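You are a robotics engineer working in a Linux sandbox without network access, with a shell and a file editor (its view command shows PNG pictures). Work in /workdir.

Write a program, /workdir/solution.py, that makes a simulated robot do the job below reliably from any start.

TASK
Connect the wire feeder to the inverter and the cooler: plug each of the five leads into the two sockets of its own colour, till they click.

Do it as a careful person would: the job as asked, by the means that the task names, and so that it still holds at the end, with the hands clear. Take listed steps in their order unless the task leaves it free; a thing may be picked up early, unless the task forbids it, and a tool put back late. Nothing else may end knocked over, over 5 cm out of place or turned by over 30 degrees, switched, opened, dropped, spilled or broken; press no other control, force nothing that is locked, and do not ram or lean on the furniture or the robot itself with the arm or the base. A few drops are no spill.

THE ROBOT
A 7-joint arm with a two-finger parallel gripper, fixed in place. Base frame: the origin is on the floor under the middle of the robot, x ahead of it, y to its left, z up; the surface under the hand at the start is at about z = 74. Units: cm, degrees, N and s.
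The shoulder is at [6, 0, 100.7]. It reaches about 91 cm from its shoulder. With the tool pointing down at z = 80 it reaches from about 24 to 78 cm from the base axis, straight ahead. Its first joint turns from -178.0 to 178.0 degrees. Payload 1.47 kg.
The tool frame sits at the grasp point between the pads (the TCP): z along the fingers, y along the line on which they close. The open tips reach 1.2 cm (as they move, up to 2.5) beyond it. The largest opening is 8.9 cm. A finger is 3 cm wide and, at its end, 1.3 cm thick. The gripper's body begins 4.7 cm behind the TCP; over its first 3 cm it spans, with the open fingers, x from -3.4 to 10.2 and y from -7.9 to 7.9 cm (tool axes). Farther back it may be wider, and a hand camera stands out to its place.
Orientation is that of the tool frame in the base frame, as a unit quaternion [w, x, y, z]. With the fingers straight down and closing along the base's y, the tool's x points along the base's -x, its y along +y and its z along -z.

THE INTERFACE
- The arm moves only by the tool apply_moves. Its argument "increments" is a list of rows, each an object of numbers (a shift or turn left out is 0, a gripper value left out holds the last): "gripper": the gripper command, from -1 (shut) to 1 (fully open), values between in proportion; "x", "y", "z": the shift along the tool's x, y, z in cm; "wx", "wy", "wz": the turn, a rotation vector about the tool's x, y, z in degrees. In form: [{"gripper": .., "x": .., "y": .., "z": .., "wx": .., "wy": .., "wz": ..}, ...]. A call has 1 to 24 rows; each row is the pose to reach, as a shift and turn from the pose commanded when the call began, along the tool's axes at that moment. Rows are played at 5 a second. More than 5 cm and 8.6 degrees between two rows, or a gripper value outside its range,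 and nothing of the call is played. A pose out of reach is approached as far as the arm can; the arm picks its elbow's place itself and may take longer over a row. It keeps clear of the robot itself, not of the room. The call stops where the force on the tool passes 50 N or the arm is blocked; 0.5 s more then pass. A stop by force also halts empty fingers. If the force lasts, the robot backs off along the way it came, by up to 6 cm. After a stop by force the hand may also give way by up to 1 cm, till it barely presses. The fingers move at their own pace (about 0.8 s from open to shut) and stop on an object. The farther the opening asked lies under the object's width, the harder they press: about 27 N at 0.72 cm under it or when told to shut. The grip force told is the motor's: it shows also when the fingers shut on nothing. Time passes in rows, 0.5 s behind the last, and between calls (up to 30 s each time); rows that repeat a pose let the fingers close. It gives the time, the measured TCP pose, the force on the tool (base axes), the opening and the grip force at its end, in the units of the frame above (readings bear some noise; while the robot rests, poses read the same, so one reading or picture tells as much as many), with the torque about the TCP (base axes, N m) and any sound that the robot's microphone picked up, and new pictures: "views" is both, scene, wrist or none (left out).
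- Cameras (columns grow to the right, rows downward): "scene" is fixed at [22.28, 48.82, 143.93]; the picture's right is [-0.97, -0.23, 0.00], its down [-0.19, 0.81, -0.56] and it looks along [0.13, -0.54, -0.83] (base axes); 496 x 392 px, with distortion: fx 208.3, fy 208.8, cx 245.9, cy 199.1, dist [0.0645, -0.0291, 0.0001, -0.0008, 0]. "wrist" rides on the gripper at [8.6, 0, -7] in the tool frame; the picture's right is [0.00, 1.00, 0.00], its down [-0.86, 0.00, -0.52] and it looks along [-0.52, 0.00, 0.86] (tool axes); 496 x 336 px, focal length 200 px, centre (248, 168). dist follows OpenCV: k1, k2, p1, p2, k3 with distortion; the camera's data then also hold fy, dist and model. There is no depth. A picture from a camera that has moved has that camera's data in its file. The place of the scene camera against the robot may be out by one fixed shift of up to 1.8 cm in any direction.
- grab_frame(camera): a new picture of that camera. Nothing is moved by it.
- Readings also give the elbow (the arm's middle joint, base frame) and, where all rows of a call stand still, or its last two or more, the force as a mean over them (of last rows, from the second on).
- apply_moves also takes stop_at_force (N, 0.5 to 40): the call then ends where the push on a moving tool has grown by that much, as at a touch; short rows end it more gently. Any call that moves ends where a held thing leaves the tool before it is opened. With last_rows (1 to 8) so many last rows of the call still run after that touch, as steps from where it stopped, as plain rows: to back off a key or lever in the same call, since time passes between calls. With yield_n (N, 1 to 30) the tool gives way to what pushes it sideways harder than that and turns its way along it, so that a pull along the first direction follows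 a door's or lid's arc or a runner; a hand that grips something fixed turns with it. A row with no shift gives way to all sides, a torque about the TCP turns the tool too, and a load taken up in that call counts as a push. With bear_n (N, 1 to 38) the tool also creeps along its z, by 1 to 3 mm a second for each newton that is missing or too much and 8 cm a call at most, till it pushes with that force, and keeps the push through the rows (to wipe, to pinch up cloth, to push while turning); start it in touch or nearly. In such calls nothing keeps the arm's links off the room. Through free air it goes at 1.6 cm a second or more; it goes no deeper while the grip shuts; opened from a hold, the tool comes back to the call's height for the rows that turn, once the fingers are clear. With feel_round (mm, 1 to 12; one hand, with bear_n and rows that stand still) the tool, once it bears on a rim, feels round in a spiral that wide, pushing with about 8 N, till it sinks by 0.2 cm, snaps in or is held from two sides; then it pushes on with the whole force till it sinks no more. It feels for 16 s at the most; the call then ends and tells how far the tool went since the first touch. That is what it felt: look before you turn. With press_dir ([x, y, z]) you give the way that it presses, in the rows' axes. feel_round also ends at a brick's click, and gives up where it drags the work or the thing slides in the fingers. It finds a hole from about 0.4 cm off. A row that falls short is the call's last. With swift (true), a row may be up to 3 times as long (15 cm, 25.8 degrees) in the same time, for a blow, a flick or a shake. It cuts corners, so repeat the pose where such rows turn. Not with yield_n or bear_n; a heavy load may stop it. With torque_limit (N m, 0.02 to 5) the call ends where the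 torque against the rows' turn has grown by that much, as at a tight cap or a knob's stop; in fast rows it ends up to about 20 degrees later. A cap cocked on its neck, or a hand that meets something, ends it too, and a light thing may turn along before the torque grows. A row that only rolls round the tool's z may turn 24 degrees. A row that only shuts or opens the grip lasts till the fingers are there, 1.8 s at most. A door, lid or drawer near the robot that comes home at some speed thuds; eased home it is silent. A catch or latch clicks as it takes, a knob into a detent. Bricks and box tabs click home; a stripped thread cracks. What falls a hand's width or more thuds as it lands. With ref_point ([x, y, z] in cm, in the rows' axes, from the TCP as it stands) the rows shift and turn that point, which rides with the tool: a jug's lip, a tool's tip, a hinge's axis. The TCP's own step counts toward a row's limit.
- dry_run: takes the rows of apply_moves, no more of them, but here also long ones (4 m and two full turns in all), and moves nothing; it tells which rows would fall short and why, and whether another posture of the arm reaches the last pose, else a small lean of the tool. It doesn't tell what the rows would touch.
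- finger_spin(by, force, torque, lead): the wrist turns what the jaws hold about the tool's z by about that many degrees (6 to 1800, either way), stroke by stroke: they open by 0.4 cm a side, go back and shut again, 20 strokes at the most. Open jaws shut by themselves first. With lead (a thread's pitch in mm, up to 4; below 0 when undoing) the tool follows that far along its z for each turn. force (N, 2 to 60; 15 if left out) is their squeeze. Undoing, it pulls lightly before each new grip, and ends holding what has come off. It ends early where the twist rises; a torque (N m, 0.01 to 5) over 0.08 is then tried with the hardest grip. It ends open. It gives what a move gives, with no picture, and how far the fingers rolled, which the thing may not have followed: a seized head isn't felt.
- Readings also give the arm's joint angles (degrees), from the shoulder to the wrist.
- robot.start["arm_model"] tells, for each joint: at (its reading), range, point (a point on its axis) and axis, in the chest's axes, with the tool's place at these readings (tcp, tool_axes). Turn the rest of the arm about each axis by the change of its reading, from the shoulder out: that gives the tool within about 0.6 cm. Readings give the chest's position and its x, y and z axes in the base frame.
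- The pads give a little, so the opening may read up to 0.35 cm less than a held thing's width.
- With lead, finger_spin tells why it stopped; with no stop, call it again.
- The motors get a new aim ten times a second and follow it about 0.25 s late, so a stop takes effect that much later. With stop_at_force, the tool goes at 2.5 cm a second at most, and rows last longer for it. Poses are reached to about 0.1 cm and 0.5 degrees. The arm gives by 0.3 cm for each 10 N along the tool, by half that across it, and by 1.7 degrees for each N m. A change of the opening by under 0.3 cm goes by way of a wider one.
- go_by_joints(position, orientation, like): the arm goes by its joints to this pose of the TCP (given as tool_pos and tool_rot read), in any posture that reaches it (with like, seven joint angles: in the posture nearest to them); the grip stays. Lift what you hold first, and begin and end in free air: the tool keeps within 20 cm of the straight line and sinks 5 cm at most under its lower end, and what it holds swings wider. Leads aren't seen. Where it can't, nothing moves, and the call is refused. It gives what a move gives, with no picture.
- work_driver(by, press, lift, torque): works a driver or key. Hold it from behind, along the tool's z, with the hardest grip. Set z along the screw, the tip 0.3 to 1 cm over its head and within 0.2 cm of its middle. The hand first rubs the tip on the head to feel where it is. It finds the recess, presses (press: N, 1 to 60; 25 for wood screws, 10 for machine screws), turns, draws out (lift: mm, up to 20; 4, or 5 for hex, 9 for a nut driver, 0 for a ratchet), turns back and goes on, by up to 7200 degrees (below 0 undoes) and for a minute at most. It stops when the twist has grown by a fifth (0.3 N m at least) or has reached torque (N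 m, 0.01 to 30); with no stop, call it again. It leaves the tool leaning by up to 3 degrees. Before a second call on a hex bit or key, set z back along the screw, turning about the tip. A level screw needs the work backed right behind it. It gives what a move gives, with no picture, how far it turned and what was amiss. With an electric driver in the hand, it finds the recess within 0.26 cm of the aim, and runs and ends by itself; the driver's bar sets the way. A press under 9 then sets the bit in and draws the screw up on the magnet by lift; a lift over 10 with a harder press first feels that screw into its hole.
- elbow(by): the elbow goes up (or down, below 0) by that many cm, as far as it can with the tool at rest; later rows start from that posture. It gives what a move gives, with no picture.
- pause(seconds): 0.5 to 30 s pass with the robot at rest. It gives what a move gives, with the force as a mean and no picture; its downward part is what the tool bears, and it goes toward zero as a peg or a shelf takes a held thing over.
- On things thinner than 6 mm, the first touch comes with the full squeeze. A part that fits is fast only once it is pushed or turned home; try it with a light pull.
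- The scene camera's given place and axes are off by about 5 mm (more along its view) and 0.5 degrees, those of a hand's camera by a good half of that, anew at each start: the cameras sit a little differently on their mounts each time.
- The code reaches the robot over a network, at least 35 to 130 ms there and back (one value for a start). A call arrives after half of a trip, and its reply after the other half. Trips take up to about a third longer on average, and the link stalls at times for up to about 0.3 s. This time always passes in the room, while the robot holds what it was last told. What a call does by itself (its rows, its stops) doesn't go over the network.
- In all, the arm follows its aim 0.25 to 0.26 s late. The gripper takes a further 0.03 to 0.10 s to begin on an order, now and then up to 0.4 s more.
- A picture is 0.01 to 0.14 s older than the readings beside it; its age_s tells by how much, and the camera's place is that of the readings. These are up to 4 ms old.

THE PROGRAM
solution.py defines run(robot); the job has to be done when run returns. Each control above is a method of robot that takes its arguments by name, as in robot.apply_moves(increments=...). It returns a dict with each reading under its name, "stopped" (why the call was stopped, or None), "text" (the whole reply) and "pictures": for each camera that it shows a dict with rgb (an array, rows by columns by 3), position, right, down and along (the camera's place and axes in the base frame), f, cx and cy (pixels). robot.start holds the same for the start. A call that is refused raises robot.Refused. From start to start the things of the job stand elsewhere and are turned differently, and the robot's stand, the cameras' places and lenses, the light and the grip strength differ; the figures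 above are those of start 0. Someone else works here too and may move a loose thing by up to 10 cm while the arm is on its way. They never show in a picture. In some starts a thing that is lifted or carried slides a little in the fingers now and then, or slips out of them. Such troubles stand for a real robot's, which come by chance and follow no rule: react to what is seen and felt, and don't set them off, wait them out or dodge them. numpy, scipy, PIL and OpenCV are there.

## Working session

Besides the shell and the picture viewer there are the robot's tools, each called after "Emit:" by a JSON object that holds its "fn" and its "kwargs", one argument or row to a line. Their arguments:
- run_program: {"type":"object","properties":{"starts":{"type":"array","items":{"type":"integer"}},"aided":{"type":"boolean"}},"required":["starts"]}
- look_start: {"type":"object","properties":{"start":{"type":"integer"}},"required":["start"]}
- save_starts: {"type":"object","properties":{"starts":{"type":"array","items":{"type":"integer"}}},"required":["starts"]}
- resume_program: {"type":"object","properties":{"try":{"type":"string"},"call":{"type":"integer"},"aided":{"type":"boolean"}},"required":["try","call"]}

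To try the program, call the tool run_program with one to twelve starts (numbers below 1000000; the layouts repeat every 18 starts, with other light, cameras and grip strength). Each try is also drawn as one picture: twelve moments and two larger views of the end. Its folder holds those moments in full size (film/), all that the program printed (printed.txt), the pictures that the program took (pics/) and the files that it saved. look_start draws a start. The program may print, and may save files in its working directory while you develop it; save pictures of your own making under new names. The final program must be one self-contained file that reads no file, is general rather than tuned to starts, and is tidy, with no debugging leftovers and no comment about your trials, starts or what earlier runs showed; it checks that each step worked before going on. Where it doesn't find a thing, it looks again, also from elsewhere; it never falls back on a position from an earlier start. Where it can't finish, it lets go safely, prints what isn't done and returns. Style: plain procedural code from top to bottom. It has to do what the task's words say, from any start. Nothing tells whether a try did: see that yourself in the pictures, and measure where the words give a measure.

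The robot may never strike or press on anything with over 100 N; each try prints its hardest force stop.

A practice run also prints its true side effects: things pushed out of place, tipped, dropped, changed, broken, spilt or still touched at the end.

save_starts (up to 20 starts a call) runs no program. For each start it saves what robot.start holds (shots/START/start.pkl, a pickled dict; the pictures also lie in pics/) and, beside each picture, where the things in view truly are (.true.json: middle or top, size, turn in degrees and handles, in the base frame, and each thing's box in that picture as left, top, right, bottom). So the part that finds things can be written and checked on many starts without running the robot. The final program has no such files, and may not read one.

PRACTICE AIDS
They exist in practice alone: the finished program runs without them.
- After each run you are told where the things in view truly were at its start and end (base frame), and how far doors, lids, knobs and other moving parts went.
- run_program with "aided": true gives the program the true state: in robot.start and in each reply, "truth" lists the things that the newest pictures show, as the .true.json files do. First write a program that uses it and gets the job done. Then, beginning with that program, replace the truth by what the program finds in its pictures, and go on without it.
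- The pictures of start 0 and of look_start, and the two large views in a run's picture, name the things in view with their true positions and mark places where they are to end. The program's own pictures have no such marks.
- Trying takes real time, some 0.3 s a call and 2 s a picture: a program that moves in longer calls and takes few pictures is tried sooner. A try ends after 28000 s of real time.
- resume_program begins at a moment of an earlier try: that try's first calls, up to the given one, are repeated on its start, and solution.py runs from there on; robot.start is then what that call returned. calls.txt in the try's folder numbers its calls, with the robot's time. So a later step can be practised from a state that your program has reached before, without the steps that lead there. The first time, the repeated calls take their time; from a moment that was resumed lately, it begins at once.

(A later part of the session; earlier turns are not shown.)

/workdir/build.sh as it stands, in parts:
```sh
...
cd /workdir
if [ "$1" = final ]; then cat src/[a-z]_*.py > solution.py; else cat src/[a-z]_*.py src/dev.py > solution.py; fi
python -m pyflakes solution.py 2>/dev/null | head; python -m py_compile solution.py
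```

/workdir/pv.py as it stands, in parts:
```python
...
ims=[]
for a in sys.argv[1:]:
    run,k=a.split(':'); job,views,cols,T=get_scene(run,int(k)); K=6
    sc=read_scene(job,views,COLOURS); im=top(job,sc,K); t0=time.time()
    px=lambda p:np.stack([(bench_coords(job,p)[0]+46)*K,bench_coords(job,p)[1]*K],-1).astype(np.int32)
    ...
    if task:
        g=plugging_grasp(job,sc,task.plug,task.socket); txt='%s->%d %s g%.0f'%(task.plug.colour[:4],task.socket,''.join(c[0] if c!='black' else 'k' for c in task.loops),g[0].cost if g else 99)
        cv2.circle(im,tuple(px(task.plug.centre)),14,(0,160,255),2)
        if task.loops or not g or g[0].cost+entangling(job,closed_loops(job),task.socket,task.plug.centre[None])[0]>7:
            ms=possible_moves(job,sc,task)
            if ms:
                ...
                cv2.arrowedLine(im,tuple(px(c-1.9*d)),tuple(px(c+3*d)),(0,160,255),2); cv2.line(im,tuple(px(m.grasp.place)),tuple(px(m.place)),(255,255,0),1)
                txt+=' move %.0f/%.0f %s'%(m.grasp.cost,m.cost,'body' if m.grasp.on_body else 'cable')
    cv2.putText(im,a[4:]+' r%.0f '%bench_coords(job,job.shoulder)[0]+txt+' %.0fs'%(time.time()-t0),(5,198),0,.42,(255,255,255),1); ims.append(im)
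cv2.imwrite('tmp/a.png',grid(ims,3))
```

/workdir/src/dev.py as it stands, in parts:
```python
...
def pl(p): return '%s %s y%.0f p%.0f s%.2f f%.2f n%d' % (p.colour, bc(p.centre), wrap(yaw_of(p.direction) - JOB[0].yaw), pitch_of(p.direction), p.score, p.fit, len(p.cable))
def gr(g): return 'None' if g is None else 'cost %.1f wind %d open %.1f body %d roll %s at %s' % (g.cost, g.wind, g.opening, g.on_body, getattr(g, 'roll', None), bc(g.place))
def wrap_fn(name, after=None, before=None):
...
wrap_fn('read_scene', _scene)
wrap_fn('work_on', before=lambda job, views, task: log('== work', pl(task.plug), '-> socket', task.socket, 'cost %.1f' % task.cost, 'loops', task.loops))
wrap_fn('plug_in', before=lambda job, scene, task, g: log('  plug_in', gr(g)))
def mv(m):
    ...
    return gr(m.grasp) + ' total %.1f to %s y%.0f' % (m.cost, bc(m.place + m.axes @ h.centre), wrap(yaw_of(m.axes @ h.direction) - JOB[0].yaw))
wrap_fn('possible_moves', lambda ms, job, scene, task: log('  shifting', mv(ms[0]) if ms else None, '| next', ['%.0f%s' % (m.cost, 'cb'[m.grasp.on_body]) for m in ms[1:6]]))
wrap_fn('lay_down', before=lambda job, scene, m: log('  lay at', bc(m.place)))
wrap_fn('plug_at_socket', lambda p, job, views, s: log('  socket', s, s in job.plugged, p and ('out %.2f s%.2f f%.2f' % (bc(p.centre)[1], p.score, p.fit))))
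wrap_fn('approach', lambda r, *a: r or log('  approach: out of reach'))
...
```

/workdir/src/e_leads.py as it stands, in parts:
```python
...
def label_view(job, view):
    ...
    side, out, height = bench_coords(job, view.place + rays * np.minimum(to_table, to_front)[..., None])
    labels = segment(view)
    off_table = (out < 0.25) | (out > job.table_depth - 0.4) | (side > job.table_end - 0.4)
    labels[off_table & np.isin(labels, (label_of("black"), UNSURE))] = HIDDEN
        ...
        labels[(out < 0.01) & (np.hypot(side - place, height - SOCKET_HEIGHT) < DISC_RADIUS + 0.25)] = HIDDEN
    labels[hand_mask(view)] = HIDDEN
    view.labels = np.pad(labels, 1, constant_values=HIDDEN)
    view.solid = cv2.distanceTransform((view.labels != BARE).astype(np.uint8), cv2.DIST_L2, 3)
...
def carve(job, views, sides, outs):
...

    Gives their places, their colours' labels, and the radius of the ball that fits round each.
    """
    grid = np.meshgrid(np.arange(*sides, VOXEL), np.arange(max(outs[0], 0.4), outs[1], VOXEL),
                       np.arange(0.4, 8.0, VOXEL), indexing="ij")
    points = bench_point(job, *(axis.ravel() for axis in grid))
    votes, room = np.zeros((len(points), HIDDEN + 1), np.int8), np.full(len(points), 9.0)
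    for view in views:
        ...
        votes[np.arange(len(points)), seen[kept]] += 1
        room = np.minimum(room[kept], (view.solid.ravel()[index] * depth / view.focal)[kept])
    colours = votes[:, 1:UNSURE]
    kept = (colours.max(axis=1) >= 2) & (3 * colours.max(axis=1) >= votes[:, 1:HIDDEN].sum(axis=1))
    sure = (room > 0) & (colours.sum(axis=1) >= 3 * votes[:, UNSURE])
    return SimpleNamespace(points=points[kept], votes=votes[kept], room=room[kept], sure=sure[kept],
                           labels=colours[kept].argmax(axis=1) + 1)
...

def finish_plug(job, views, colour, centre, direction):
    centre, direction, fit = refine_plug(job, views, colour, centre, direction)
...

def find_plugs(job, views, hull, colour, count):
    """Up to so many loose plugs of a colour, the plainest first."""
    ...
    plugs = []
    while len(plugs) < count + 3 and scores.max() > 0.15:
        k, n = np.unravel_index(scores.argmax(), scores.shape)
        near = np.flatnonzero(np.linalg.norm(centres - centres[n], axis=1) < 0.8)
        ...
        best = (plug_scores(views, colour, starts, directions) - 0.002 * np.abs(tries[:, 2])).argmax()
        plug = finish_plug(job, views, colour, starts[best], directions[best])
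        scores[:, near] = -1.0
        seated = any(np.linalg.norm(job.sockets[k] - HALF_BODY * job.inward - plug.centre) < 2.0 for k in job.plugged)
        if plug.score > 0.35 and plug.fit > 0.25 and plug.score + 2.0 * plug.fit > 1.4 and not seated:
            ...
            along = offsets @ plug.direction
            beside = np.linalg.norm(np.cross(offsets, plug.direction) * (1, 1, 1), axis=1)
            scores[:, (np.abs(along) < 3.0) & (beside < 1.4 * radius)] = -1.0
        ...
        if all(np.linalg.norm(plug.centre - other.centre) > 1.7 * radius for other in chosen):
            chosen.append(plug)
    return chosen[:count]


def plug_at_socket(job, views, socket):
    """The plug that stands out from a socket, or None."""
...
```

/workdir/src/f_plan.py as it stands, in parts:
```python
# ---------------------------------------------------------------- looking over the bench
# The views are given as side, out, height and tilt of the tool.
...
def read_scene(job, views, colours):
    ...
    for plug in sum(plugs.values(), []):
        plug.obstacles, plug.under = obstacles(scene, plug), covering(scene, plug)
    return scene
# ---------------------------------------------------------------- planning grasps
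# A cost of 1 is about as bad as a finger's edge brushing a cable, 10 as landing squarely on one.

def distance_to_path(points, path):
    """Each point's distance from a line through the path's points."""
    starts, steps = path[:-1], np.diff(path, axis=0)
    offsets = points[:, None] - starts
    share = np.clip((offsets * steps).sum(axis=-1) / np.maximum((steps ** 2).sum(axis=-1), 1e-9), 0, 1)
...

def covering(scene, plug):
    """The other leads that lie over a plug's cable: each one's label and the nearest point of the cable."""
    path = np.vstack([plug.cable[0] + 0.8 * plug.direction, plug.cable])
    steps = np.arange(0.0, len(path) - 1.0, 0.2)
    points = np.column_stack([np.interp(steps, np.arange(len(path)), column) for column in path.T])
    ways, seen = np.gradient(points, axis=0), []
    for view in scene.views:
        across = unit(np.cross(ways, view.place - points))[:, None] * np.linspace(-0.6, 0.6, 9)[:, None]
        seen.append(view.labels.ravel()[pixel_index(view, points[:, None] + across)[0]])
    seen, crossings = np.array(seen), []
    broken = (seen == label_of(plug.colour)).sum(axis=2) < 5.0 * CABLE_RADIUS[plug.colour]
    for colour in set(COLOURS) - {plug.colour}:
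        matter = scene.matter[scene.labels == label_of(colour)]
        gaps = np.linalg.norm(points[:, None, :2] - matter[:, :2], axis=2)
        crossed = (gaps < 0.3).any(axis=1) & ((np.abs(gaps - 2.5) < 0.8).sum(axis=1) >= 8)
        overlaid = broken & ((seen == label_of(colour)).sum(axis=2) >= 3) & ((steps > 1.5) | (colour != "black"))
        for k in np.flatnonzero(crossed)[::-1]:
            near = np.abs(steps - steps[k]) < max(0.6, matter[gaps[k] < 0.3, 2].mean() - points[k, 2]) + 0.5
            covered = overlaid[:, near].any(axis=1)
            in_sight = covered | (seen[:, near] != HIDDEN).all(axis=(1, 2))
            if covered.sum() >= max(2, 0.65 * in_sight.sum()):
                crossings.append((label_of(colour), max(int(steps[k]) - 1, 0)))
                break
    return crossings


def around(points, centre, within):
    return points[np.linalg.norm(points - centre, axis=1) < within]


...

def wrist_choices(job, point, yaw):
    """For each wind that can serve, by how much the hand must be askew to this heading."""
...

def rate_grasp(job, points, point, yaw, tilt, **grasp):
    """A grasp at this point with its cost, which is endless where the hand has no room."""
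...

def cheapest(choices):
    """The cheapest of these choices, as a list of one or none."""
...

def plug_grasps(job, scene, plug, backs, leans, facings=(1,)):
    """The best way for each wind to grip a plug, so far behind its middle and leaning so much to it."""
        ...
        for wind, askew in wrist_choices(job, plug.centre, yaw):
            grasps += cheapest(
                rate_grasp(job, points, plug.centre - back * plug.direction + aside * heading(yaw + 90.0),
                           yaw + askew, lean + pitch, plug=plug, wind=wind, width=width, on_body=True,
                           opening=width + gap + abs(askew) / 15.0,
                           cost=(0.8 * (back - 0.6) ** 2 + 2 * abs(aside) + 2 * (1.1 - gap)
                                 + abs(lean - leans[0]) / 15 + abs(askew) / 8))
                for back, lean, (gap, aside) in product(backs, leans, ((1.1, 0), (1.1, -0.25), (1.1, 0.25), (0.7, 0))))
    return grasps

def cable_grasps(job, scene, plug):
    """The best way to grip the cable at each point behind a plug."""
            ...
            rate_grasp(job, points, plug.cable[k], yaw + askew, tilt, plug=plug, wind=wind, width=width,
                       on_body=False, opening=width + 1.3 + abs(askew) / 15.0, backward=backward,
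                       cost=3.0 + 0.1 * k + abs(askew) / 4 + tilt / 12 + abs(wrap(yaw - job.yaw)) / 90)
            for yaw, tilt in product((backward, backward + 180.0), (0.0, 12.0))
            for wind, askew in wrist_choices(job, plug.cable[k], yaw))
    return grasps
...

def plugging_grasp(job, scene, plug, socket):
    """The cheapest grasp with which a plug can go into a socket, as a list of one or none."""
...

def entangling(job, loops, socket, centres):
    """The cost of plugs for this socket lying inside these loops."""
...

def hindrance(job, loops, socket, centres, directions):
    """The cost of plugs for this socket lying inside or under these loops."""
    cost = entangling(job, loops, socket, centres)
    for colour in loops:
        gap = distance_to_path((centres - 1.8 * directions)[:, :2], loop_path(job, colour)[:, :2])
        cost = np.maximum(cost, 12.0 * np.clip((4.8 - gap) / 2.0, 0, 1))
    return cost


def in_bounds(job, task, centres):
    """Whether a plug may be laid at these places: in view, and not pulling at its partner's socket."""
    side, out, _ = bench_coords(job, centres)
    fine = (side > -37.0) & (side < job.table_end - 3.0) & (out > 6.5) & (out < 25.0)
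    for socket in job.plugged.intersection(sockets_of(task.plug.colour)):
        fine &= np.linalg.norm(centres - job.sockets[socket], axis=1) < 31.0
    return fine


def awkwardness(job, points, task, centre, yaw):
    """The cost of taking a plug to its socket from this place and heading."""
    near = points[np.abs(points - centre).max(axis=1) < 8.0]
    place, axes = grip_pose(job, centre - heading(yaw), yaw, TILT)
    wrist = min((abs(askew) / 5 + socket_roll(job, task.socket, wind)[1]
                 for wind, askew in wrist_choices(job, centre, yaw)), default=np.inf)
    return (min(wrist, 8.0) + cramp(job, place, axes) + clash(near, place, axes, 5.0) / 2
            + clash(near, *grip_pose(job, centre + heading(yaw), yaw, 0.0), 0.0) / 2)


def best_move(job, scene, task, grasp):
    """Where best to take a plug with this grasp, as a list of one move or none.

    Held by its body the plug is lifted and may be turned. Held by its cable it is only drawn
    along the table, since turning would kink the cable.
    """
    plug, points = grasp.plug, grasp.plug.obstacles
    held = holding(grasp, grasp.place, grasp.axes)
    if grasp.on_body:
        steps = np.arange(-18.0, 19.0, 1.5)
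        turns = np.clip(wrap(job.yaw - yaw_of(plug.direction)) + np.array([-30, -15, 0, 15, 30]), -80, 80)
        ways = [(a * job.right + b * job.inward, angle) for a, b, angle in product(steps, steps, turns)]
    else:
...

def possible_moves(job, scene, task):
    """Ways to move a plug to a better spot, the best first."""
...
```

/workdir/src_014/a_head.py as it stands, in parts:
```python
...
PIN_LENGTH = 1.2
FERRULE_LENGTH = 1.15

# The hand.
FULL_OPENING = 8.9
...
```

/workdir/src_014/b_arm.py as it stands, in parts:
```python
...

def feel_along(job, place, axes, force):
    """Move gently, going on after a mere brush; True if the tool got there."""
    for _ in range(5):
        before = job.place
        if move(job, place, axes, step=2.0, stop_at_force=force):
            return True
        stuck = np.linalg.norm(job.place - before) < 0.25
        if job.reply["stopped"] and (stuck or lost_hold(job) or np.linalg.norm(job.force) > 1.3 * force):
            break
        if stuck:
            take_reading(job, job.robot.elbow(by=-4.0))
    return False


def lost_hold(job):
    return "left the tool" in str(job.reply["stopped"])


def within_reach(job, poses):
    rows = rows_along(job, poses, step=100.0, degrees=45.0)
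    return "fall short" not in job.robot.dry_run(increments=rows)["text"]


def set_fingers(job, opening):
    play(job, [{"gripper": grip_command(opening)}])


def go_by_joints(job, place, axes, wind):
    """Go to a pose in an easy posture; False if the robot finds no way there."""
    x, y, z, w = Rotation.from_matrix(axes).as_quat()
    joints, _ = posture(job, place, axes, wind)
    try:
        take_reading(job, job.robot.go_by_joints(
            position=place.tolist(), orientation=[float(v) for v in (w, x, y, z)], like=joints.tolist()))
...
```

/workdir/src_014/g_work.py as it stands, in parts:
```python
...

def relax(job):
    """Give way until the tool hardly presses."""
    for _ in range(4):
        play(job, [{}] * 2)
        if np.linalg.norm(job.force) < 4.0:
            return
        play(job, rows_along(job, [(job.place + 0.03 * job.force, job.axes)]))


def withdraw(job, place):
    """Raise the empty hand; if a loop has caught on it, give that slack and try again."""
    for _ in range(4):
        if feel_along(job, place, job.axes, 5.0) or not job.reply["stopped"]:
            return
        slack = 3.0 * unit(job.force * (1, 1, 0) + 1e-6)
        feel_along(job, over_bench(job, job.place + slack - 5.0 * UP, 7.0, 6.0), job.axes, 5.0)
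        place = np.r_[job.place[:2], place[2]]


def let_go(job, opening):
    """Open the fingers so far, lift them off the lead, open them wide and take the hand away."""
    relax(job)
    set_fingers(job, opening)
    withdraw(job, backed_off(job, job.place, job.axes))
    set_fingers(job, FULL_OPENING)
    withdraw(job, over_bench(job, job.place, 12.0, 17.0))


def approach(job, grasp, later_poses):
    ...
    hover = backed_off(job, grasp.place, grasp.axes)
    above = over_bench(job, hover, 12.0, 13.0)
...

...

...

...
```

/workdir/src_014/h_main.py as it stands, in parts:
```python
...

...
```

View /workdir/tmp/a.png

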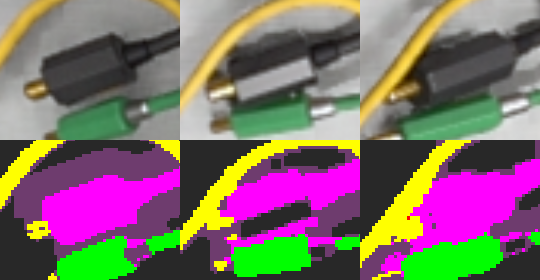

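```bash
cd /workdir && python - <<'E'
from ed import *
sub('e_leads.py','''np.int8), np.full(len(points), 9.0)''','''np.int8), np.full((len(points), 2), 9.0)''')
sub('e_leads.py','''        room = np.minimum(room[kept], (view.solid.ravel()[index] * depth / view.focal)[kept])
''','''        room = np.sort(np.column_stack([room[kept], (view.solid.ravel()[index] * depth / view.focal)[kept]]))[:, :2]
''')
sub('e_leads.py','''    sure = (room > 0) &''','''    sure = (room[:, 0] > 0) &''')
sub('e_leads.py','''room=room[kept], sure''','''room=room[kept, 1], sure''')
sub('e_leads.py','''and the radius of the ball that fits round each.
''','''and the radius of the ball that fits round each
    in all pictures but one, since a glint may look like bare ground.
''')
cut('e_leads.py','def finish_plug','def find_plugs','''def fit_plug(job, views, colour, centre, direction):
    centre, direction, fit = refine_plug(job, views, colour, centre, direction)
    score = plug_scores(views, colour, centre[None], direction[None])[0]
    return SimpleNamespace(colour=colour, centre=centre, direction=direction, fit=fit, score=score)


''')
sub('e_leads.py','''    while len(plugs) < count + 3 and scores.max() > 0.15:
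''','''    for _ in range(20):
        if len(plugs) == count + 3 or scores.max() < 0.15:
            break
''')
sub('e_leads.py','''plug = finish_plug(job, views, colour, starts[best], directions[best])
        scores[:, near] = -1.0
''','''plug = fit_plug(job, views, colour, starts[best], directions[best])
        scores[np.ix_(np.abs(wrap(yaws - yaws[k])) < 40.0, near)] = -1.0
''')
sub('e_leads.py','''np.cross(offsets, plug.direction) * (1, 1, 1), axis=1)''','''np.cross(offsets, plug.direction), axis=1)''')
sub('e_leads.py','''            chosen.append(plug)
''','''            plug.cable = trace_cable(job, views, colour, plug.centre, plug.direction)
            chosen.append(plug)
''')
sub('e_leads.py','plug = finish_plug(','plug = fit_plug(')
E
sed -i 's/finish_plug/fit_plug/g' t16.py; time OMP_NUM_THREADS=1 python ev.py '014*' all '(7,12)' | cut -c1-150
```

```text
014_start1 11 red [ 0.7 14.2  1.1] err [-0.1  0.1  0.1  7.9 -0.7] s1.02 f0.89
014_start16 29 black [-35.2   3.2   2.1] err [  0.3  -0.2  -0.3 -10.5   2.2] s0.63 f0.74
014_start16 31 black [-35.5   4.3   2. ] err [ -0.2  -0.    0.2 -11.8   3. ] s0.69 f0.83
014_start16 33 black [-36.7   4.4   1.7] err [-0.1 -0.1  0.1 -9.8  2.7] s0.71 f0.90
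014_start17 48 yellow [-14.6  11.6   1.5] err [ -0.   -0.    0.1 -17.8  -0.4] s0.67 f0.84
014_start4 31 yellow [-6.3  6.5  1.6] err [ 0.  -0.  -0.   9.   0.9] s0.86 f0.93
014_start5 27 yellow [-33.2  14.    1.1] err [-0.1 -0.1  0.1  3.   6. ] s0.85 f0.69
7 lines; missed 0 seat 0
black good 64 bad 3 score [0.76 0.91 1.03] fit [0.59 0.85 0.89] bias [-0.16 -0.01 -0.02 -0.03  0.23] sd [0.09 0.05 0.04 0.43 1.13]
yellow good 105 bad 3 score [0.73 0.83 0.94] fit [0.72 0.84 0.89] bias [-0.08 -0.01 -0.02  0.17  0.41] sd [0.09 0.06 0.05 0.52 0.84]
green good 55 bad 0 score [0.73 0.81 0.93] fit [0.77 0.87 0.92] bias [-0.18  0.02  0.    0.01  0.01] sd [0.08 0.04 0.05 0.7  0.7 ]
blue good 50 bad 0 score [0.76 0.86 0.95] fit [0.85 0.89 0.91] bias [-0.16  0.01 -0.01  0.1   0.02] sd [0.08 0.05 0.06 0.35 0.51]
red good 89 bad 1 score [0.67 0.85 0.97] fit [0.58 0.74 0.9 ] bias [-0.1  -0.    0.01  0.13  0.01] sd [0.07 0.06 0.04 0.68 0.72]
real	8m18.008s
user	14m11.185s
sys	0m17.220s
```

```bash
cd /workdir && python - <<'E'
from ed import *
sub('e_leads.py','''    labels = segment(view)
''','''    view.plain = np.pad(np.where(hand_mask(view), HIDDEN, segment(view)), 1, constant_values=HIDDEN)
    labels = view.plain[1:-1, 1:-1].astype(np.uint8)
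''')
sub('e_leads.py','''    labels[hand_mask(view)] = HIDDEN
''','')
cut('e_leads.py','def plug_at_socket',None,'''def standing_out(job, views, socket):
    """How far the body of the plug in a socket stands out from it; 0 if the socket is empty."""
    colour = SOCKETS[socket][0]
    outs, radius, shares = np.arange(2.6, 6.6, 0.1), PLUG_RADIUS[colour], []
    for view in sorted(views, key=lambda view: np.linalg.norm(view.place - job.sockets[socket]))[:3]:
        sight = unit(view.place - job.sockets[socket] + 2 * HALF_BODY * job.inward)
        sideways, slant = unit(np.cross(job.inward, sight)), 0.6 * radius * abs(sight @ job.inward)
        points = (job.sockets[socket] - (outs + slant)[:, None, None] * job.inward
                  + np.linspace(-1.3, 1.3, 27)[:, None] * sideways)
        seen = view.plain.ravel()[pixel_index(view, points)[0]]
        if (seen != HIDDEN).all():
            shares.append((seen == label_of(colour)).sum(axis=1) * 0.1 / (2.0 * radius))
    thick = np.median(shares, axis=0) > 0.66 if shares else [False]
    return outs[0] + 0.1 * np.sum(thick) if any(thick[:8]) else 0.0


''')
E
cat > t18.py <<'E'
from off import *
import os
from multiprocessing import Pool
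def one(run):
    D=dump(run); job=SimpleNamespace(**D['job']); out=[]
    ts=sorted({float(l.split()[0]) for l in open('runs/%s/log.txt'%run) if l.split()[1:3]==['socket','0']})
    for t in ts[:1]+ts[-1:]:
        views=[get_view(run,n,job) for n in [n for n,v in enumerate(D['views']) if v['clock']<=t+.1][-5:]]
        for v in views: label_view(job,v)
        T=[np.array(x['centre']) for v in views for x in v.truth if 'plug' in x['name']]
        out.append('%s %4d '%(run[4:],t)+' '.join('%.1f%s'%(standing_out(job,views,s),' ' if min(np.linalg.norm(x-job.sockets[s]+1.9*job.inward) for x in T)<.6 else 'E') for s in range(10)))
    return out
for o in Pool(2).map(one,[os.path.basename(p) for p in sorted(glob.glob('runs/'+sys.argv[1]))]): 
    for l in sorted(set(o)): print(l)
E
OMP_NUM_THREADS=1 python t18.py '014*'
```

```text
start11 1041 3.5  0.0E 3.3  3.6  0.0E 3.1  3.1  0.0E 3.2  0.0E
start16 1459 3.8  3.4  3.1  3.8  3.4  3.1  3.1  3.3  3.1  3.2 
start16 1573 3.8  3.4  3.1  3.8  3.5  3.2  3.2  3.4  3.1  3.2 
start17 1721 3.7  0.0E 3.0  3.8  0.0E 3.1  3.3  3.8  3.1  3.3 
start2 1273 3.7  3.4  3.1  3.7  3.4  3.1  3.2  3.2  3.1  3.2 
start2 1469 3.6  3.4  3.0  3.8  3.3  3.1  3.2  3.2  3.2  3.2 
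start3 1651 3.6  3.5  3.0  3.8  3.5  3.1  3.2  3.2  3.1  3.2 
start3 1736 3.6  3.6  3.1  3.7  3.5  3.1  3.2  3.1  3.1  3.1 
start4 1202 3.7  3.4  3.2  3.8  3.5  3.1  3.2  3.2  3.1  3.2 
start4 1503 3.6  3.4  3.2  3.8  3.5  3.1  3.3  3.2  3.2  3.2 
start7 1154 3.6  3.5  3.2  3.7  3.5  3.1  3.1  3.1  3.1  3.2 
start7 1467 3.7  3.5  3.2  3.8  3.5  3.1  3.1  3.1  3.1  3.2 
```

```bash
cd /workdir && python - <<'E'
from ed import *
# ---- arm
cut('b_arm.py','def feel_along','def lost_hold','''def feel_along(job, place, axes, force):
    """Move gently, till this force lasts against the tool; True if it got there."""
    for _ in range(8):
        before = job.place
        if move(job, place, axes, step=2.0, stop_at_force=force):
            return True
        stuck = np.linalg.norm(job.place - before) < 0.25
        if lost_hold(job):
            break
        if job.reply["stopped"]:
            play(job, 3 * (rows_along(job, [(place, axes)], 0.5, 3.0)[:1] if stuck else [{}]))
            if np.linalg.norm(job.force) > 0.85 * force or lost_hold(job):
                break
        elif stuck and not lower_elbow(job):
            break
    return False


def lower_elbow(job):
    """Lower the elbow, which may let the arm reach further; False if it hardly moves."""
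    before = job.reply["elbow"][2]
    try:
        take_reading(job, job.robot.elbow(by=-4.0))
    except job.robot.Refused:
        pass
    return job.reply["elbow"][2] < before - 0.5


def pressing(job):
    return np.linalg.norm(job.force) > 3.5


''')
# ---- covering
cut('f_plan.py','def covering','def around(','''def covering(scene, plug):
    """Where other leads lie over a plug or its cable: their matter, and how far behind the plug's middle."""
    path = np.vstack([plug.centre + HALF_BODY * plug.direction, plug.cable])
    marks = np.r_[-HALF_BODY, HALF_BODY + FERRULE_LENGTH + np.arange(len(plug.cable))]
    backs = np.arange(marks[0], marks[-1], 0.2)
    points = np.column_stack([np.interp(backs, marks, column) for column in path.T])
    ways, seen = unit(np.gradient(points, axis=0)), []
    for view in scene.views:
        across = unit(np.cross(ways, view.place - points))[:, None] * np.linspace(-0.6, 0.6, 9)[:, None]
        seen.append(view.labels.ravel()[pixel_index(view, points[:, None] + across)[0]])
    seen, crossings = np.array(seen), []
    broken = ((seen == label_of(plug.colour)).sum(axis=2) < 5.0 * CABLE_RADIUS[plug.colour]) & (backs > marks[1] + 0.4)
    for colour in set(COLOURS) - {plug.colour}:
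        matter = scene.matter[scene.labels == label_of(colour)]
        gaps = np.linalg.norm(points[:, None, :2] - matter[:, :2], axis=2)
        crossed = (gaps < 0.3).any(axis=1) & ((np.abs(gaps - 2.5) < 0.8).sum(axis=1) >= 8)
        overlaid = broken & ((seen == label_of(colour)).sum(axis=2) >= 3)
        for k in np.flatnonzero(crossed)[::-1]:
            above = matter[gaps[k] < 0.3, 2].mean() - points[k, 2]
            near = np.abs(backs - backs[k]) < max(0.6, above) + 0.5
            covered = overlaid[:, near].any(axis=1)
            in_sight = covered | (seen[:, near] != HIDDEN).all(axis=(1, 2))
            if above > 0.5 if backs[k] < marks[1] + 0.4 else covered.sum() >= max(2, 0.65 * in_sight.sum()):
                crossings.append(SimpleNamespace(matter=matter, back=backs[k], point=points[k], way=ways[k]))
                break
    return crossings


''')
s=open('src/f_plan.py').read()
s=s.replace('plug.under = ','plug.covers = ').replace('def plug_grasps(job, scene, plug','def plug_grasps(job, plug').replace('plug_grasps(job, scene, ','plug_grasps(job, ').replace('cable_grasps(job, scene, ','cable_grasps(job, ')
open('src/f_plan.py','w').write(s)
cut('f_plan.py','def wrist_choices','def rate_grasp','''def twist_left(job, point, yaw, wind):
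    """How much further the wrist may turn with the hand at this point and heading."""
    allowed = np.interp(np.linalg.norm((point - job.shoulder)[:2]), (40.0, 47.0), (0.0, 14.0))
    return wind * wrap(yaw - azimuth(job, point)) + allowed


def wrist_choices(job, point, yaw):
    """For each wind that can serve, by how much the hand must be askew to this heading."""
    left = {wind: twist_left(job, point, yaw, wind) for wind in (1, -1)}
    return [(wind, wind * max(0.0, -angle)) for wind, angle in left.items() if -28.0 < angle < 135.0]


''')
sub('f_plan.py','''                           opening=width + gap + abs(askew) / 15.0,
                           cost=(0.8 * (back - 0.6) ** 2 + 2 * abs(aside) + 2 * (1.1 - gap)
                                 + abs(lean - leans[0]) / 15 + abs(askew) / 8))''','''                           back=back, backward=yaw_of(-plug.direction), opening=width + gap + abs(askew) / 15.0,
                           cost=(0.8 * (back - 0.6) ** 2 + 6 * max(0.0, back - 1.3) + 2 * abs(aside)
                                 + 2 * (1.1 - gap) + abs(lean - leans[0]) / 15 + abs(askew) / 8))''')
sub('f_plan.py','''                       on_body=False, opening=width + 1.3 + abs(askew) / 15.0, backward=backward,
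''','''                       on_body=False, back=HALF_BODY + FERRULE_LENGTH + k, backward=backward,
                       opening=width + 1.3 + abs(askew) / 15.0,
''')
cut('f_plan.py','def plugging_grasp','# ------','''def plugging_grasps(job, plug, socket):
    """The grasps with which a plug can go into a socket, the cheapest first."""
    grasps = plug_grasps(job, plug, (0.25, 0.6, 1.0, 1.35, 1.7), (TILT, TILT + 8))
    for grasp in grasps:
        grasp.roll, cost = socket_roll(job, socket, grasp.wind)
        grasp.cost += cost
    return by_cost(grasps)


''')
cut('f_plan.py','def cheapest','def plug_grasps','''def by_cost(choices):
    """The possible ones of these choices, the cheapest first."""
    return sorted((choice for choice in choices if choice.cost < np.inf), key=lambda choice: choice.cost)


''')
sub('f_plan.py','grasps += cheapest(','grasps += by_cost(',2)
sub('f_plan.py','''((1.1, 0), (1.1, -0.25), (1.1, 0.25), (0.7, 0))))''','''FINGER_GAPS))[:1]''')
sub('f_plan.py','''wrist_choices(job, plug.cable[k], yaw))''','''wrist_choices(job, plug.cable[k], yaw))[:1]''')
sub('f_plan.py','''as landing squarely on one.
''','''as landing squarely on one.

# The room left between the fingers beside a plug, and how far off its middle they may come down.
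FINGER_GAPS = ((1.1, 0.0), (1.1, -0.25), (1.1, 0.25), (0.7, 0.0))

''')
cut('f_plan.py','def entangling',None,'''def hindrance(job, loops, socket, centres, directions):
    """The cost of plugs for this socket lying inside or under these loops; more, the deeper in they lie."""
    cost = np.zeros(len(centres))
    for colour in loops:
        left, right = sockets_of(colour)
        gap = distance_to_path((centres - 1.2 * directions)[:, :2], loop_path(job, colour)[:, :2])
        cost = np.maximum.reduce([cost, 12.0 * np.clip((4.8 - gap) / 2.0, 0, 1),
                                  inside_loop(job, colour, centres) * (1.5 if left < socket < right else 14.0)])
    return cost * (1.0 + np.clip((21.0 - bench_coords(job, centres)[1]) / 25.0, 0, 1))


def trap(job, task):
    """The farthest place at which a lead over this plug's would be caught on the way to the socket, or None."""
    way = np.array([task.plug.centre, job.sockets[task.socket] - 5.0 * job.inward, job.sockets[task.socket]])
    return max((cover for cover in task.plug.covers
                if cover.back < HALF_BODY or (distance_to_path(cover.matter[:, :2], way[:, :2]) < 0.6).sum() >= 4),
               key=lambda cover: cover.back, default=None)


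def partner_sockets(job, plug):
    """The socket that the lead's other plug is in, as a list of one or none."""
    return job.plugged.intersection(sockets_of(plug.colour))


def in_bounds(job, plug, centres):
    """Whether a plug may be laid at these places: in view, and not pulling at its partner's socket."""
    side, out, _ = bench_coords(job, centres)
    fine = (side > -37.0) & (side < job.table_end - 3.0) & (out > 6.5) & (out < 25.0)
    for socket in partner_sockets(job, plug):
        fine &= np.linalg.norm(centres - job.sockets[socket], axis=1) < 31.0
    return fine


def awkwardness(job, task, centre, yaw):
    """The cost of taking a plug to its socket from this place and heading."""
    near = around(task.plug.obstacles, centre, 9.0)
    place, axes = grip_pose(job, centre - heading(yaw), yaw, TILT)
    wrist = min((abs(askew) / 5 + socket_roll(job, task.socket, wind)[1]
                 for wind, askew in wrist_choices(job, centre, yaw)), default=np.inf)
    return (min(wrist, 8.0) + cramp(job, place, axes) + clash(near, place, axes, 5.0) / 2
            + clash(near, *grip_pose(job, centre + heading(yaw), yaw, 0.0), 0.0) / 2)


def best_move(job, task, grasp):
    """Where best to take a plug with this grasp, as a list of one move or none.

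    A plug that is held by its body and lies free is lifted. Otherwise it is drawn back along the table.
    """
    plug, caught = grasp.plug, trap(job, task)
    lift = grasp.on_body and not caught
    if lift:
        shifts = np.array([a * job.right + b * job.inward for a, b in product(np.arange(-18.0, 19.0, 1.5), repeat=2)])
    else:
        shifts = np.array([length * heading(grasp.backward + aside)
                           for length, aside in product((3, 5, 7, 9, 11, 13), (-70, -45, -20, 0, 20, 45, 70))])
    centres = plug.centre + shifts
    centres[:, 2] = job.origin[2] + PLUG_RADIUS[plug.colour]
    costs = np.abs(np.linalg.norm(shifts, axis=1) - 3.0) / 5 + 40.0 * ~in_bounds(job, plug, centres)
    turns = np.full(len(shifts), lift * np.clip(wrap(job.yaw - yaw_of(plug.direction)), -25.0, 25.0))
    for socket in partner_sockets(job, plug):
        # Such a plug points away from the bend in its lead, however the hand has turned it.
        bend, anchor = job.sockets[socket] - 20.0 * job.inward, job.sockets[socket] - HALF_BODY * job.inward
        turns = np.clip(wrap(yaw_of(centres - bend) - yaw_of(plug.centre - bend)), -60.0, 60.0)
        slack = max(LEAD_LENGTH - 2.5 - grasp.back, np.linalg.norm(grasp.place - anchor))
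        costs += 0.7 * np.maximum(13.0 - np.linalg.norm(centres - bend, axis=1), 0.0)
        costs += 40.0 * (np.linalg.norm(grasp.place + shifts - anchor, axis=1) > slack)
    yaws = yaw_of(plug.direction) + turns
    hindered = hindrance(job, closed_loops(job) + task.loops, task.socket, centres, heading(yaws))
    if caught:
        short = 3.5 - (centres - caught.point) @ caught.way
        hindered = np.maximum(hindered, (short > 0) * (12.0 + 0.8 * short))
    costs += hindered + np.abs(wrap(yaws - job.yaw)) / 30
    held, best = holding(grasp, grasp.place, grasp.axes), SimpleNamespace(cost=np.inf)
    for k in np.argsort(costs)[:300]:
        if grasp.cost + costs[k] >= best.cost or costs[k] >= 40.0:
            break
        axes = turn(lift * turns[k] * UP) @ grasp.axes
        place = centres[k] - axes @ held.centre if lift else grasp.place + shifts[k]
        if (twist_left(job, place, yaw_of(axes[:, 1]) - 90.0, grasp.wind) > -6.0
                and hand_is_clear(job, place, axes, grasp.opening)):
            passed = [place] if lift else np.linspace(grasp.place, place, 5)[1:] + 1.2 * UP
            cost = (grasp.cost + costs[k] + awkwardness(job, task, centres[k], yaws[k]) + cramp(job, place, axes)
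                    + max(clash(plug.obstacles, at, axes, grasp.opening) for at in passed) / 2)
            if cost < best.cost:
                best = SimpleNamespace(cost=cost, grasp=grasp, place=place, axes=axes, lift=lift)
    return by_cost([best])


def possible_moves(job, task):
    """Ways to move a plug to a better spot, the best first."""
    grasps = plug_grasps(job, task.plug, (-1.0, -0.4, 0.2, 0.8, 1.35), (0.0, -14.0, TILT), (1, -1))
    grasps += cable_grasps(job, task.plug)
    return by_cost(move for grasp in grasps if grasp.cost < 25.0 for move in best_move(job, task, grasp))


# ---------------------------------------------------------------- choosing what to do next

def trailing_cost(job, socket, partner, partner_socket):
    """The cost of where a lead's other plug is dragged to, or pushed, when the first goes into this socket."""
    hand, (side, out, _) = np.sign(partner_socket - socket), bench_coords(job, partner.centre)
    if hand * (side - SOCKETS[socket][1]) > 11.0:
        aside, out, yaw = 17.0, np.clip(6.0 + 0.55 * out, 9.0, 20.0), 60.0
    else:
        aside, out, yaw = 7.0, 4.0, 10.0
    centre = bench_point(job, [SOCKETS[socket][1] + hand * aside], out, 1.0)
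    return hindrance(job, closed_loops(job), partner_socket, centre, heading(job.yaw - hand * yaw))[0] / 2.0


def pair_up(job, scene, colour):
    """A lead's loose plugs as tasks, each with its socket and the cost of what it does to its partner."""
    plugs, sockets = scene.plugs[colour], free_sockets(job, colour)
    if len(plugs) < 2:
        return [SimpleNamespace(plug=plug, socket=min(sockets, key=lambda k: np.linalg.norm(job.sockets[k] - plug.centre)),
                                cost=6.0 * (len(sockets) - 1), loops=[]) for plug in plugs]
    length = min(12, *(len(plug.cable) for plug in plugs))
    rightward = np.cross(plugs[0].direction + plugs[1].direction, UP)
    plugs, tasks = sorted(plugs, key=lambda plug: plug.cable[length - 1] @ rightward), []
    for this, other in ((0, 1), (1, 0)):
        crossing = (other - this) * (SOCKETS[sockets[this]][1] - bench_coords(job, plugs[other].centre)[0])
        cost = np.clip(6.0 + crossing, 0.0, 12.0) + trailing_cost(job, sockets[this], plugs[other], sockets[other])
        tasks.append(SimpleNamespace(plug=plugs[this], socket=sockets[this], cost=cost, loops=[]))
    return tasks


def choose_task(job, scene):
    """The next plug to deal with, or None. If its task names loops, it is to be moved out of their way.

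    The leads are done in the order that leaves the fewest plugs to be moved.
    """
    tasks = [task for colour in scene.plugs for task in pair_up(job, scene, colour)]
    colours = [colour for colour in COLOURS if scene.plugs.get(colour)]
    if not tasks:
        return None
    spots = bench_point(job, *np.mgrid[-36:36:1.5, 7:25:1.5].reshape(2, -1), 1.0)
    cramped = cramp(job, spots - job.inward + 2.0 * UP, tool_axes(job.yaw, TILT))
    for task in tasks:
        plug = task.plug
        task.cost += min([12.0] + [grasp.cost for grasp in plugging_grasps(job, plug, task.socket)
                                   if not trap(job, task)])
        task.cost += 4.0 * any(other.colour == plug.colour and other.covers for other in scene.plugs[plug.colour])
        effort = (3.5 + job.moves[plug.colour] + np.linalg.norm(spots - plug.centre, axis=1) / 4
                  + cramped + 30.0 * ~in_bounds(job, plug, spots))
        here, there = ({colour: hindrance(job, [colour], task.socket, centres, directions) for colour in COLOURS}
                       for centres, directions in ((plug.centre[None], plug.direction), (spots, job.inward)))
        task.staying, task.leaving = {(): 0.0}, {(): np.inf}
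        for count in range(1, len(colours)):
            for loops in combinations(sorted(colours), count):
                task.staying[loops] = max(here[colour][0] for colour in loops)
                task.leaving[loops] = (effort + np.max([there[c] for c in closed_loops(job) + list(loops)], axis=0)).min()

    def earlier(order, task):
        return tuple(sorted(order[:order.index(task.plug.colour)]))

    def order_cost(order):
        return (min(task.cost for task in tasks if task.plug.colour == order[0]) / 2.0 + 2.0 * job.setbacks[order[0]]
                - 10.0 * (len(free_sockets(job, order[0])) == 1) + 0.3 * COLOURS.index(order[0])
                + sum(min(task.staying[earlier(order, task)], task.leaving[earlier(order, task)]) for task in tasks))

    order = min(permutations(colours), key=order_cost)
    in_the_way = [task for task in tasks if task.plug.colour != order[0] and task.staying[order[:1]] > 3.0
                  and task.leaving[earlier(order, task)] < task.staying[earlier(order, task)]]
    for task in in_the_way:
        task.loops = list(earlier(order, task))
    return min(in_the_way or [task for task in tasks if task.plug.colour == order[0]], key=lambda task: task.cost)


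''')
sub('f_plan.py','other.colour == plug.colour and other.covers','other.covers')
sub('a_head.py','FERRULE_LENGTH = 1.15\n','FERRULE_LENGTH = 1.15\nLEAD_LENGTH = 41.0\n')
# ---- handling
cut('g_work.py','def relax','def approach','''def relax(job):
    """Give way until the tool hardly presses."""
    for _ in range(4):
        play(job, [{}] * 2)
        if not pressing(job):
            return
        play(job, rows_along(job, [(job.place + 0.03 * job.force, job.axes)]))


def withdraw(job, place):
    """Raise the empty hand; if a loop has caught on it, give that slack and try again."""
    for _ in range(4):
        if feel_along(job, place, job.axes, 5.0) or not pressing(job):
            return
        slack = 3.0 * unit(job.force * (1, 1, 0) + 1e-6)
        feel_along(job, over_bench(job, job.place + slack - 5.0 * UP, 7.0, 6.0), job.axes, 5.0)
        place = np.r_[job.place[:2], place[2]]


def let_go(job, opening):
    """Open the fingers so far, then wider as they come off the lead, and take the hand away."""
    relax(job)
    set_fingers(job, opening)
    clear = backed_off(job, job.place, job.axes)
    if feel_along(job, job.place - 3.0 * job.axes[:, 2], job.axes, 5.0) and hand_is_clear(job, job.place, job.axes, opening + 3.0):
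        set_fingers(job, opening + 3.0)
    withdraw(job, clear)
    set_fingers(job, FULL_OPENING)
    withdraw(job, over_bench(job, job.place, 12.0, 17.0))


''')
cut('g_work.py','def way_to_spot','def push_home','''def way_to_spot(job, move_, place, axes):
    """The poses from this one up, over what lies in between, and down to the end of a move."""
    grasp = move_.grasp
    if not move_.lift:
        return [(place + 1.2 * UP, axes), (move_.place + 1.2 * UP, axes), (move_.place, axes)]
    points = grasp.plug.obstacles
    passed = points[distance_to_path(points[:, :2], np.array([place, move_.place])[:, :2]) < 4.5]
    height = np.clip(passed[:, 2].max(initial=0.0) - job.origin[2] + 2.0, 3.0, CARRY_HEIGHT)
    held = holding(grasp, grasp.place, grasp.axes)
    return [lifted(job, place, axes, held, height), lifted(job, move_.place, move_.axes, held, height),
            (move_.place, move_.axes)]


def lay_down(job, move_):
    """Take the held plug to the end of a move and let it go; if it snags, lay it down there."""
    poses = way_to_spot(job, move_, job.place, job.axes)
    place, axes = poses.pop()
    if not carry(job, move_.grasp, poses, force=5.5):
        job.failed_grasps.append(move_.grasp.place)
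        place, axes = np.r_[job.place[:2], place[2]], job.axes
    carry(job, move_.grasp, [(place, axes)], force=4.0)
    let_go(job, move_.grasp.width + 2.2)


''')
sub('g_work.py','''            if not job.reply["stopped"]:
                break
''','''            if not pressing(job):
                break
''')
sub('g_work.py','def plug_in(job, scene, task, grasp)','def plug_in(job, task, grasp)')
cut('g_work.py','    back = SimpleNamespace',None,'''    back = SimpleNamespace(grasp=grasp, place=grasp.place, axes=grasp.axes, lift=True)
    lay_down(job, ([move_ for move_ in best_move(job, task, grasp) if move_.lift] + [back])[0])
    raise Trouble(why)


def move_plug(job, task):
    """Move a plug to where it is out of the way and easy to take up."""
    job.moves[task.plug.colour] += 1
    for move_ in possible_moves(job, task)[:3]:
        grasp = move_.grasp
        if approach(job, grasp, way_to_spot(job, move_, grasp.place, grasp.axes)):
            take(job, grasp)
            return lay_down(job, move_)
        job.failed_grasps.append(grasp.place)
    raise Trouble("the hand can't get at it")


def work_on(job, views, task):
    """Look closely at a plug, then plug it in or, if it lies badly, move it."""
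    colour = task.plug.colour
    scene = read_scene(job, views + close_views(job, task.plug.centre), [colour])
    again = [plug for plug in scene.plugs[colour] if np.linalg.norm(plug.centre - task.plug.centre) < 2.0]
    if again:
        task.plug = again[0]
    elif job.setbacks[colour] < 3:
        raise Trouble("it isn't there at a closer look")
    if again and not task.loops:
        for grasp in plugging_grasps(job, task.plug, task.socket):
            if grasp.cost + 20.0 * bool(trap(job, task)) < 7.0 + 3.0 * job.put_off[colour] and plug_in(job, task, grasp):
                job.setbacks[colour] = job.put_off[colour] = 0
                return
        job.put_off[colour] += 1
    move_plug(job, task)


def press_in(job, views, socket):
    """Push home a plug that hangs in its socket."""
    plug = SimpleNamespace(colour=SOCKETS[socket][0], direction=job.inward,
                           centre=job.sockets[socket] - (HALF_BODY + 0.5) * job.inward)
    plug.cable = trace_cable(job, views, plug.colour, plug.centre, plug.direction)
    plug.obstacles = obstacles(read_scene(job, views, []), plug)
    for grasp in plugging_grasps(job, plug, socket):
        if approach(job, grasp, [(grasp.place + 2.0 * job.inward, grasp.axes)]):
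            take(job, grasp)
            play(job, [{}] * 10, bear_n=22.0, press_dir=(job.inward @ job.axes).tolist())
            job.plugged.add(socket)
            return let_go(job, grasp.width + 1.2)


def check_sockets(job):
    """Look at every socket. Strike off those whose plugs are out, and push home any that is half in."""
    popped = "pop" in job.heard
    job.heard.discard("pop")
    views = take_views(job, SOCKET_CHECK)
    extents = [standing_out(job, views, socket) for socket in range(len(SOCKETS))]
    for socket in sorted(job.plugged):
        colour = SOCKETS[socket][0]
        if not extents[socket] or (popped and extents[socket] > 2.1 + 2.0 * PLUG_RADIUS[colour]):
            print(f"A {colour} plug has come out of its socket.")
            job.plugged.remove(socket)
    for socket in np.flatnonzero(extents):
        if socket not in job.plugged:
            press_in(job, views, int(socket))


''')
sub('h_main.py','MOST_ROUNDS = 24','MOST_ROUNDS = 40')
s=open('src/dev.py').read()
s=s.replace("lambda job, scene, task, g:","lambda job, task, g:").replace("lambda ms, job, scene, task:","lambda ms, job, task:").replace("lambda job, scene, m:","lambda job, m:")
i=s.index("wrap_fn('plug_at_socket'"); j=s.index('\n',i)
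s=s[:i]+"wrap_fn('standing_out', lambda p, job, views, s: log('  socket', s, s in job.plugged, '%.1f' % p))\nwrap_fn('press_in', before=lambda job, views, s: log('  PRESS', s))"+s[j:]
s=s.replace("getattr(g, 'roll', None), bc(g.place))","getattr(g, 'roll', None), bc(g.place)) + ' back %.1f' % g.back")
s=s.replace("'loops', task.loops))","'loops', task.loops, 'TRAP' * bool(trap(job, task))))")
open('src/dev.py','w').write(s)
s=open('pv.py').read()
s=s.replace("plugging_grasp(job,sc,","plugging_grasps(job,").replace("g[0].cost+entangling(job,closed_loops(job),task.socket,task.plug.centre[None])[0]>7","g[0].cost>7 or trap(job,task)").replace("possible_moves(job,sc,","possible_moves(job,").replace("txt+=' move","txt+=' T'*bool(trap(job,task))+' move")
s=s.replace("ims=[]\nfor a in sys.argv[1:]:\n    run,k=a.split(':'); job,views,cols,T=get_scene(run,int(k)); K=6","def one(a):\n    run,t=a; k=[i for i,e in enumerate(dump(run)['scenes']) if len(e['colours'])==5 and e['clock']<=t+1][-1]; job,views,cols,T=get_scene(run,k); K=6; a=run+' t%d'%t")
s=s.replace("; ims.append(im)\ncv2.imwrite('tmp/a.png',grid(ims,3))","; return im\nfrom multiprocessing import Pool\nA=[]\nfor a in sys.argv[1:]:\n    if 'start' in a: run=a\n    else: A.append((run,int(a)))\ncv2.imwrite('tmp/a.png',grid(Pool(2).map(one,A,1),3))")
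open('pv.py','w').write(s)
E
./build.sh; OMP_NUM_THREADS=1 python pv.py 014_start0 49 803 883 1032 1210 014_start14 1054 1197 1401 014_start1 49 383 014_start9 39 262 556 1125 014_start5 1494
```

```text
(no output)
```

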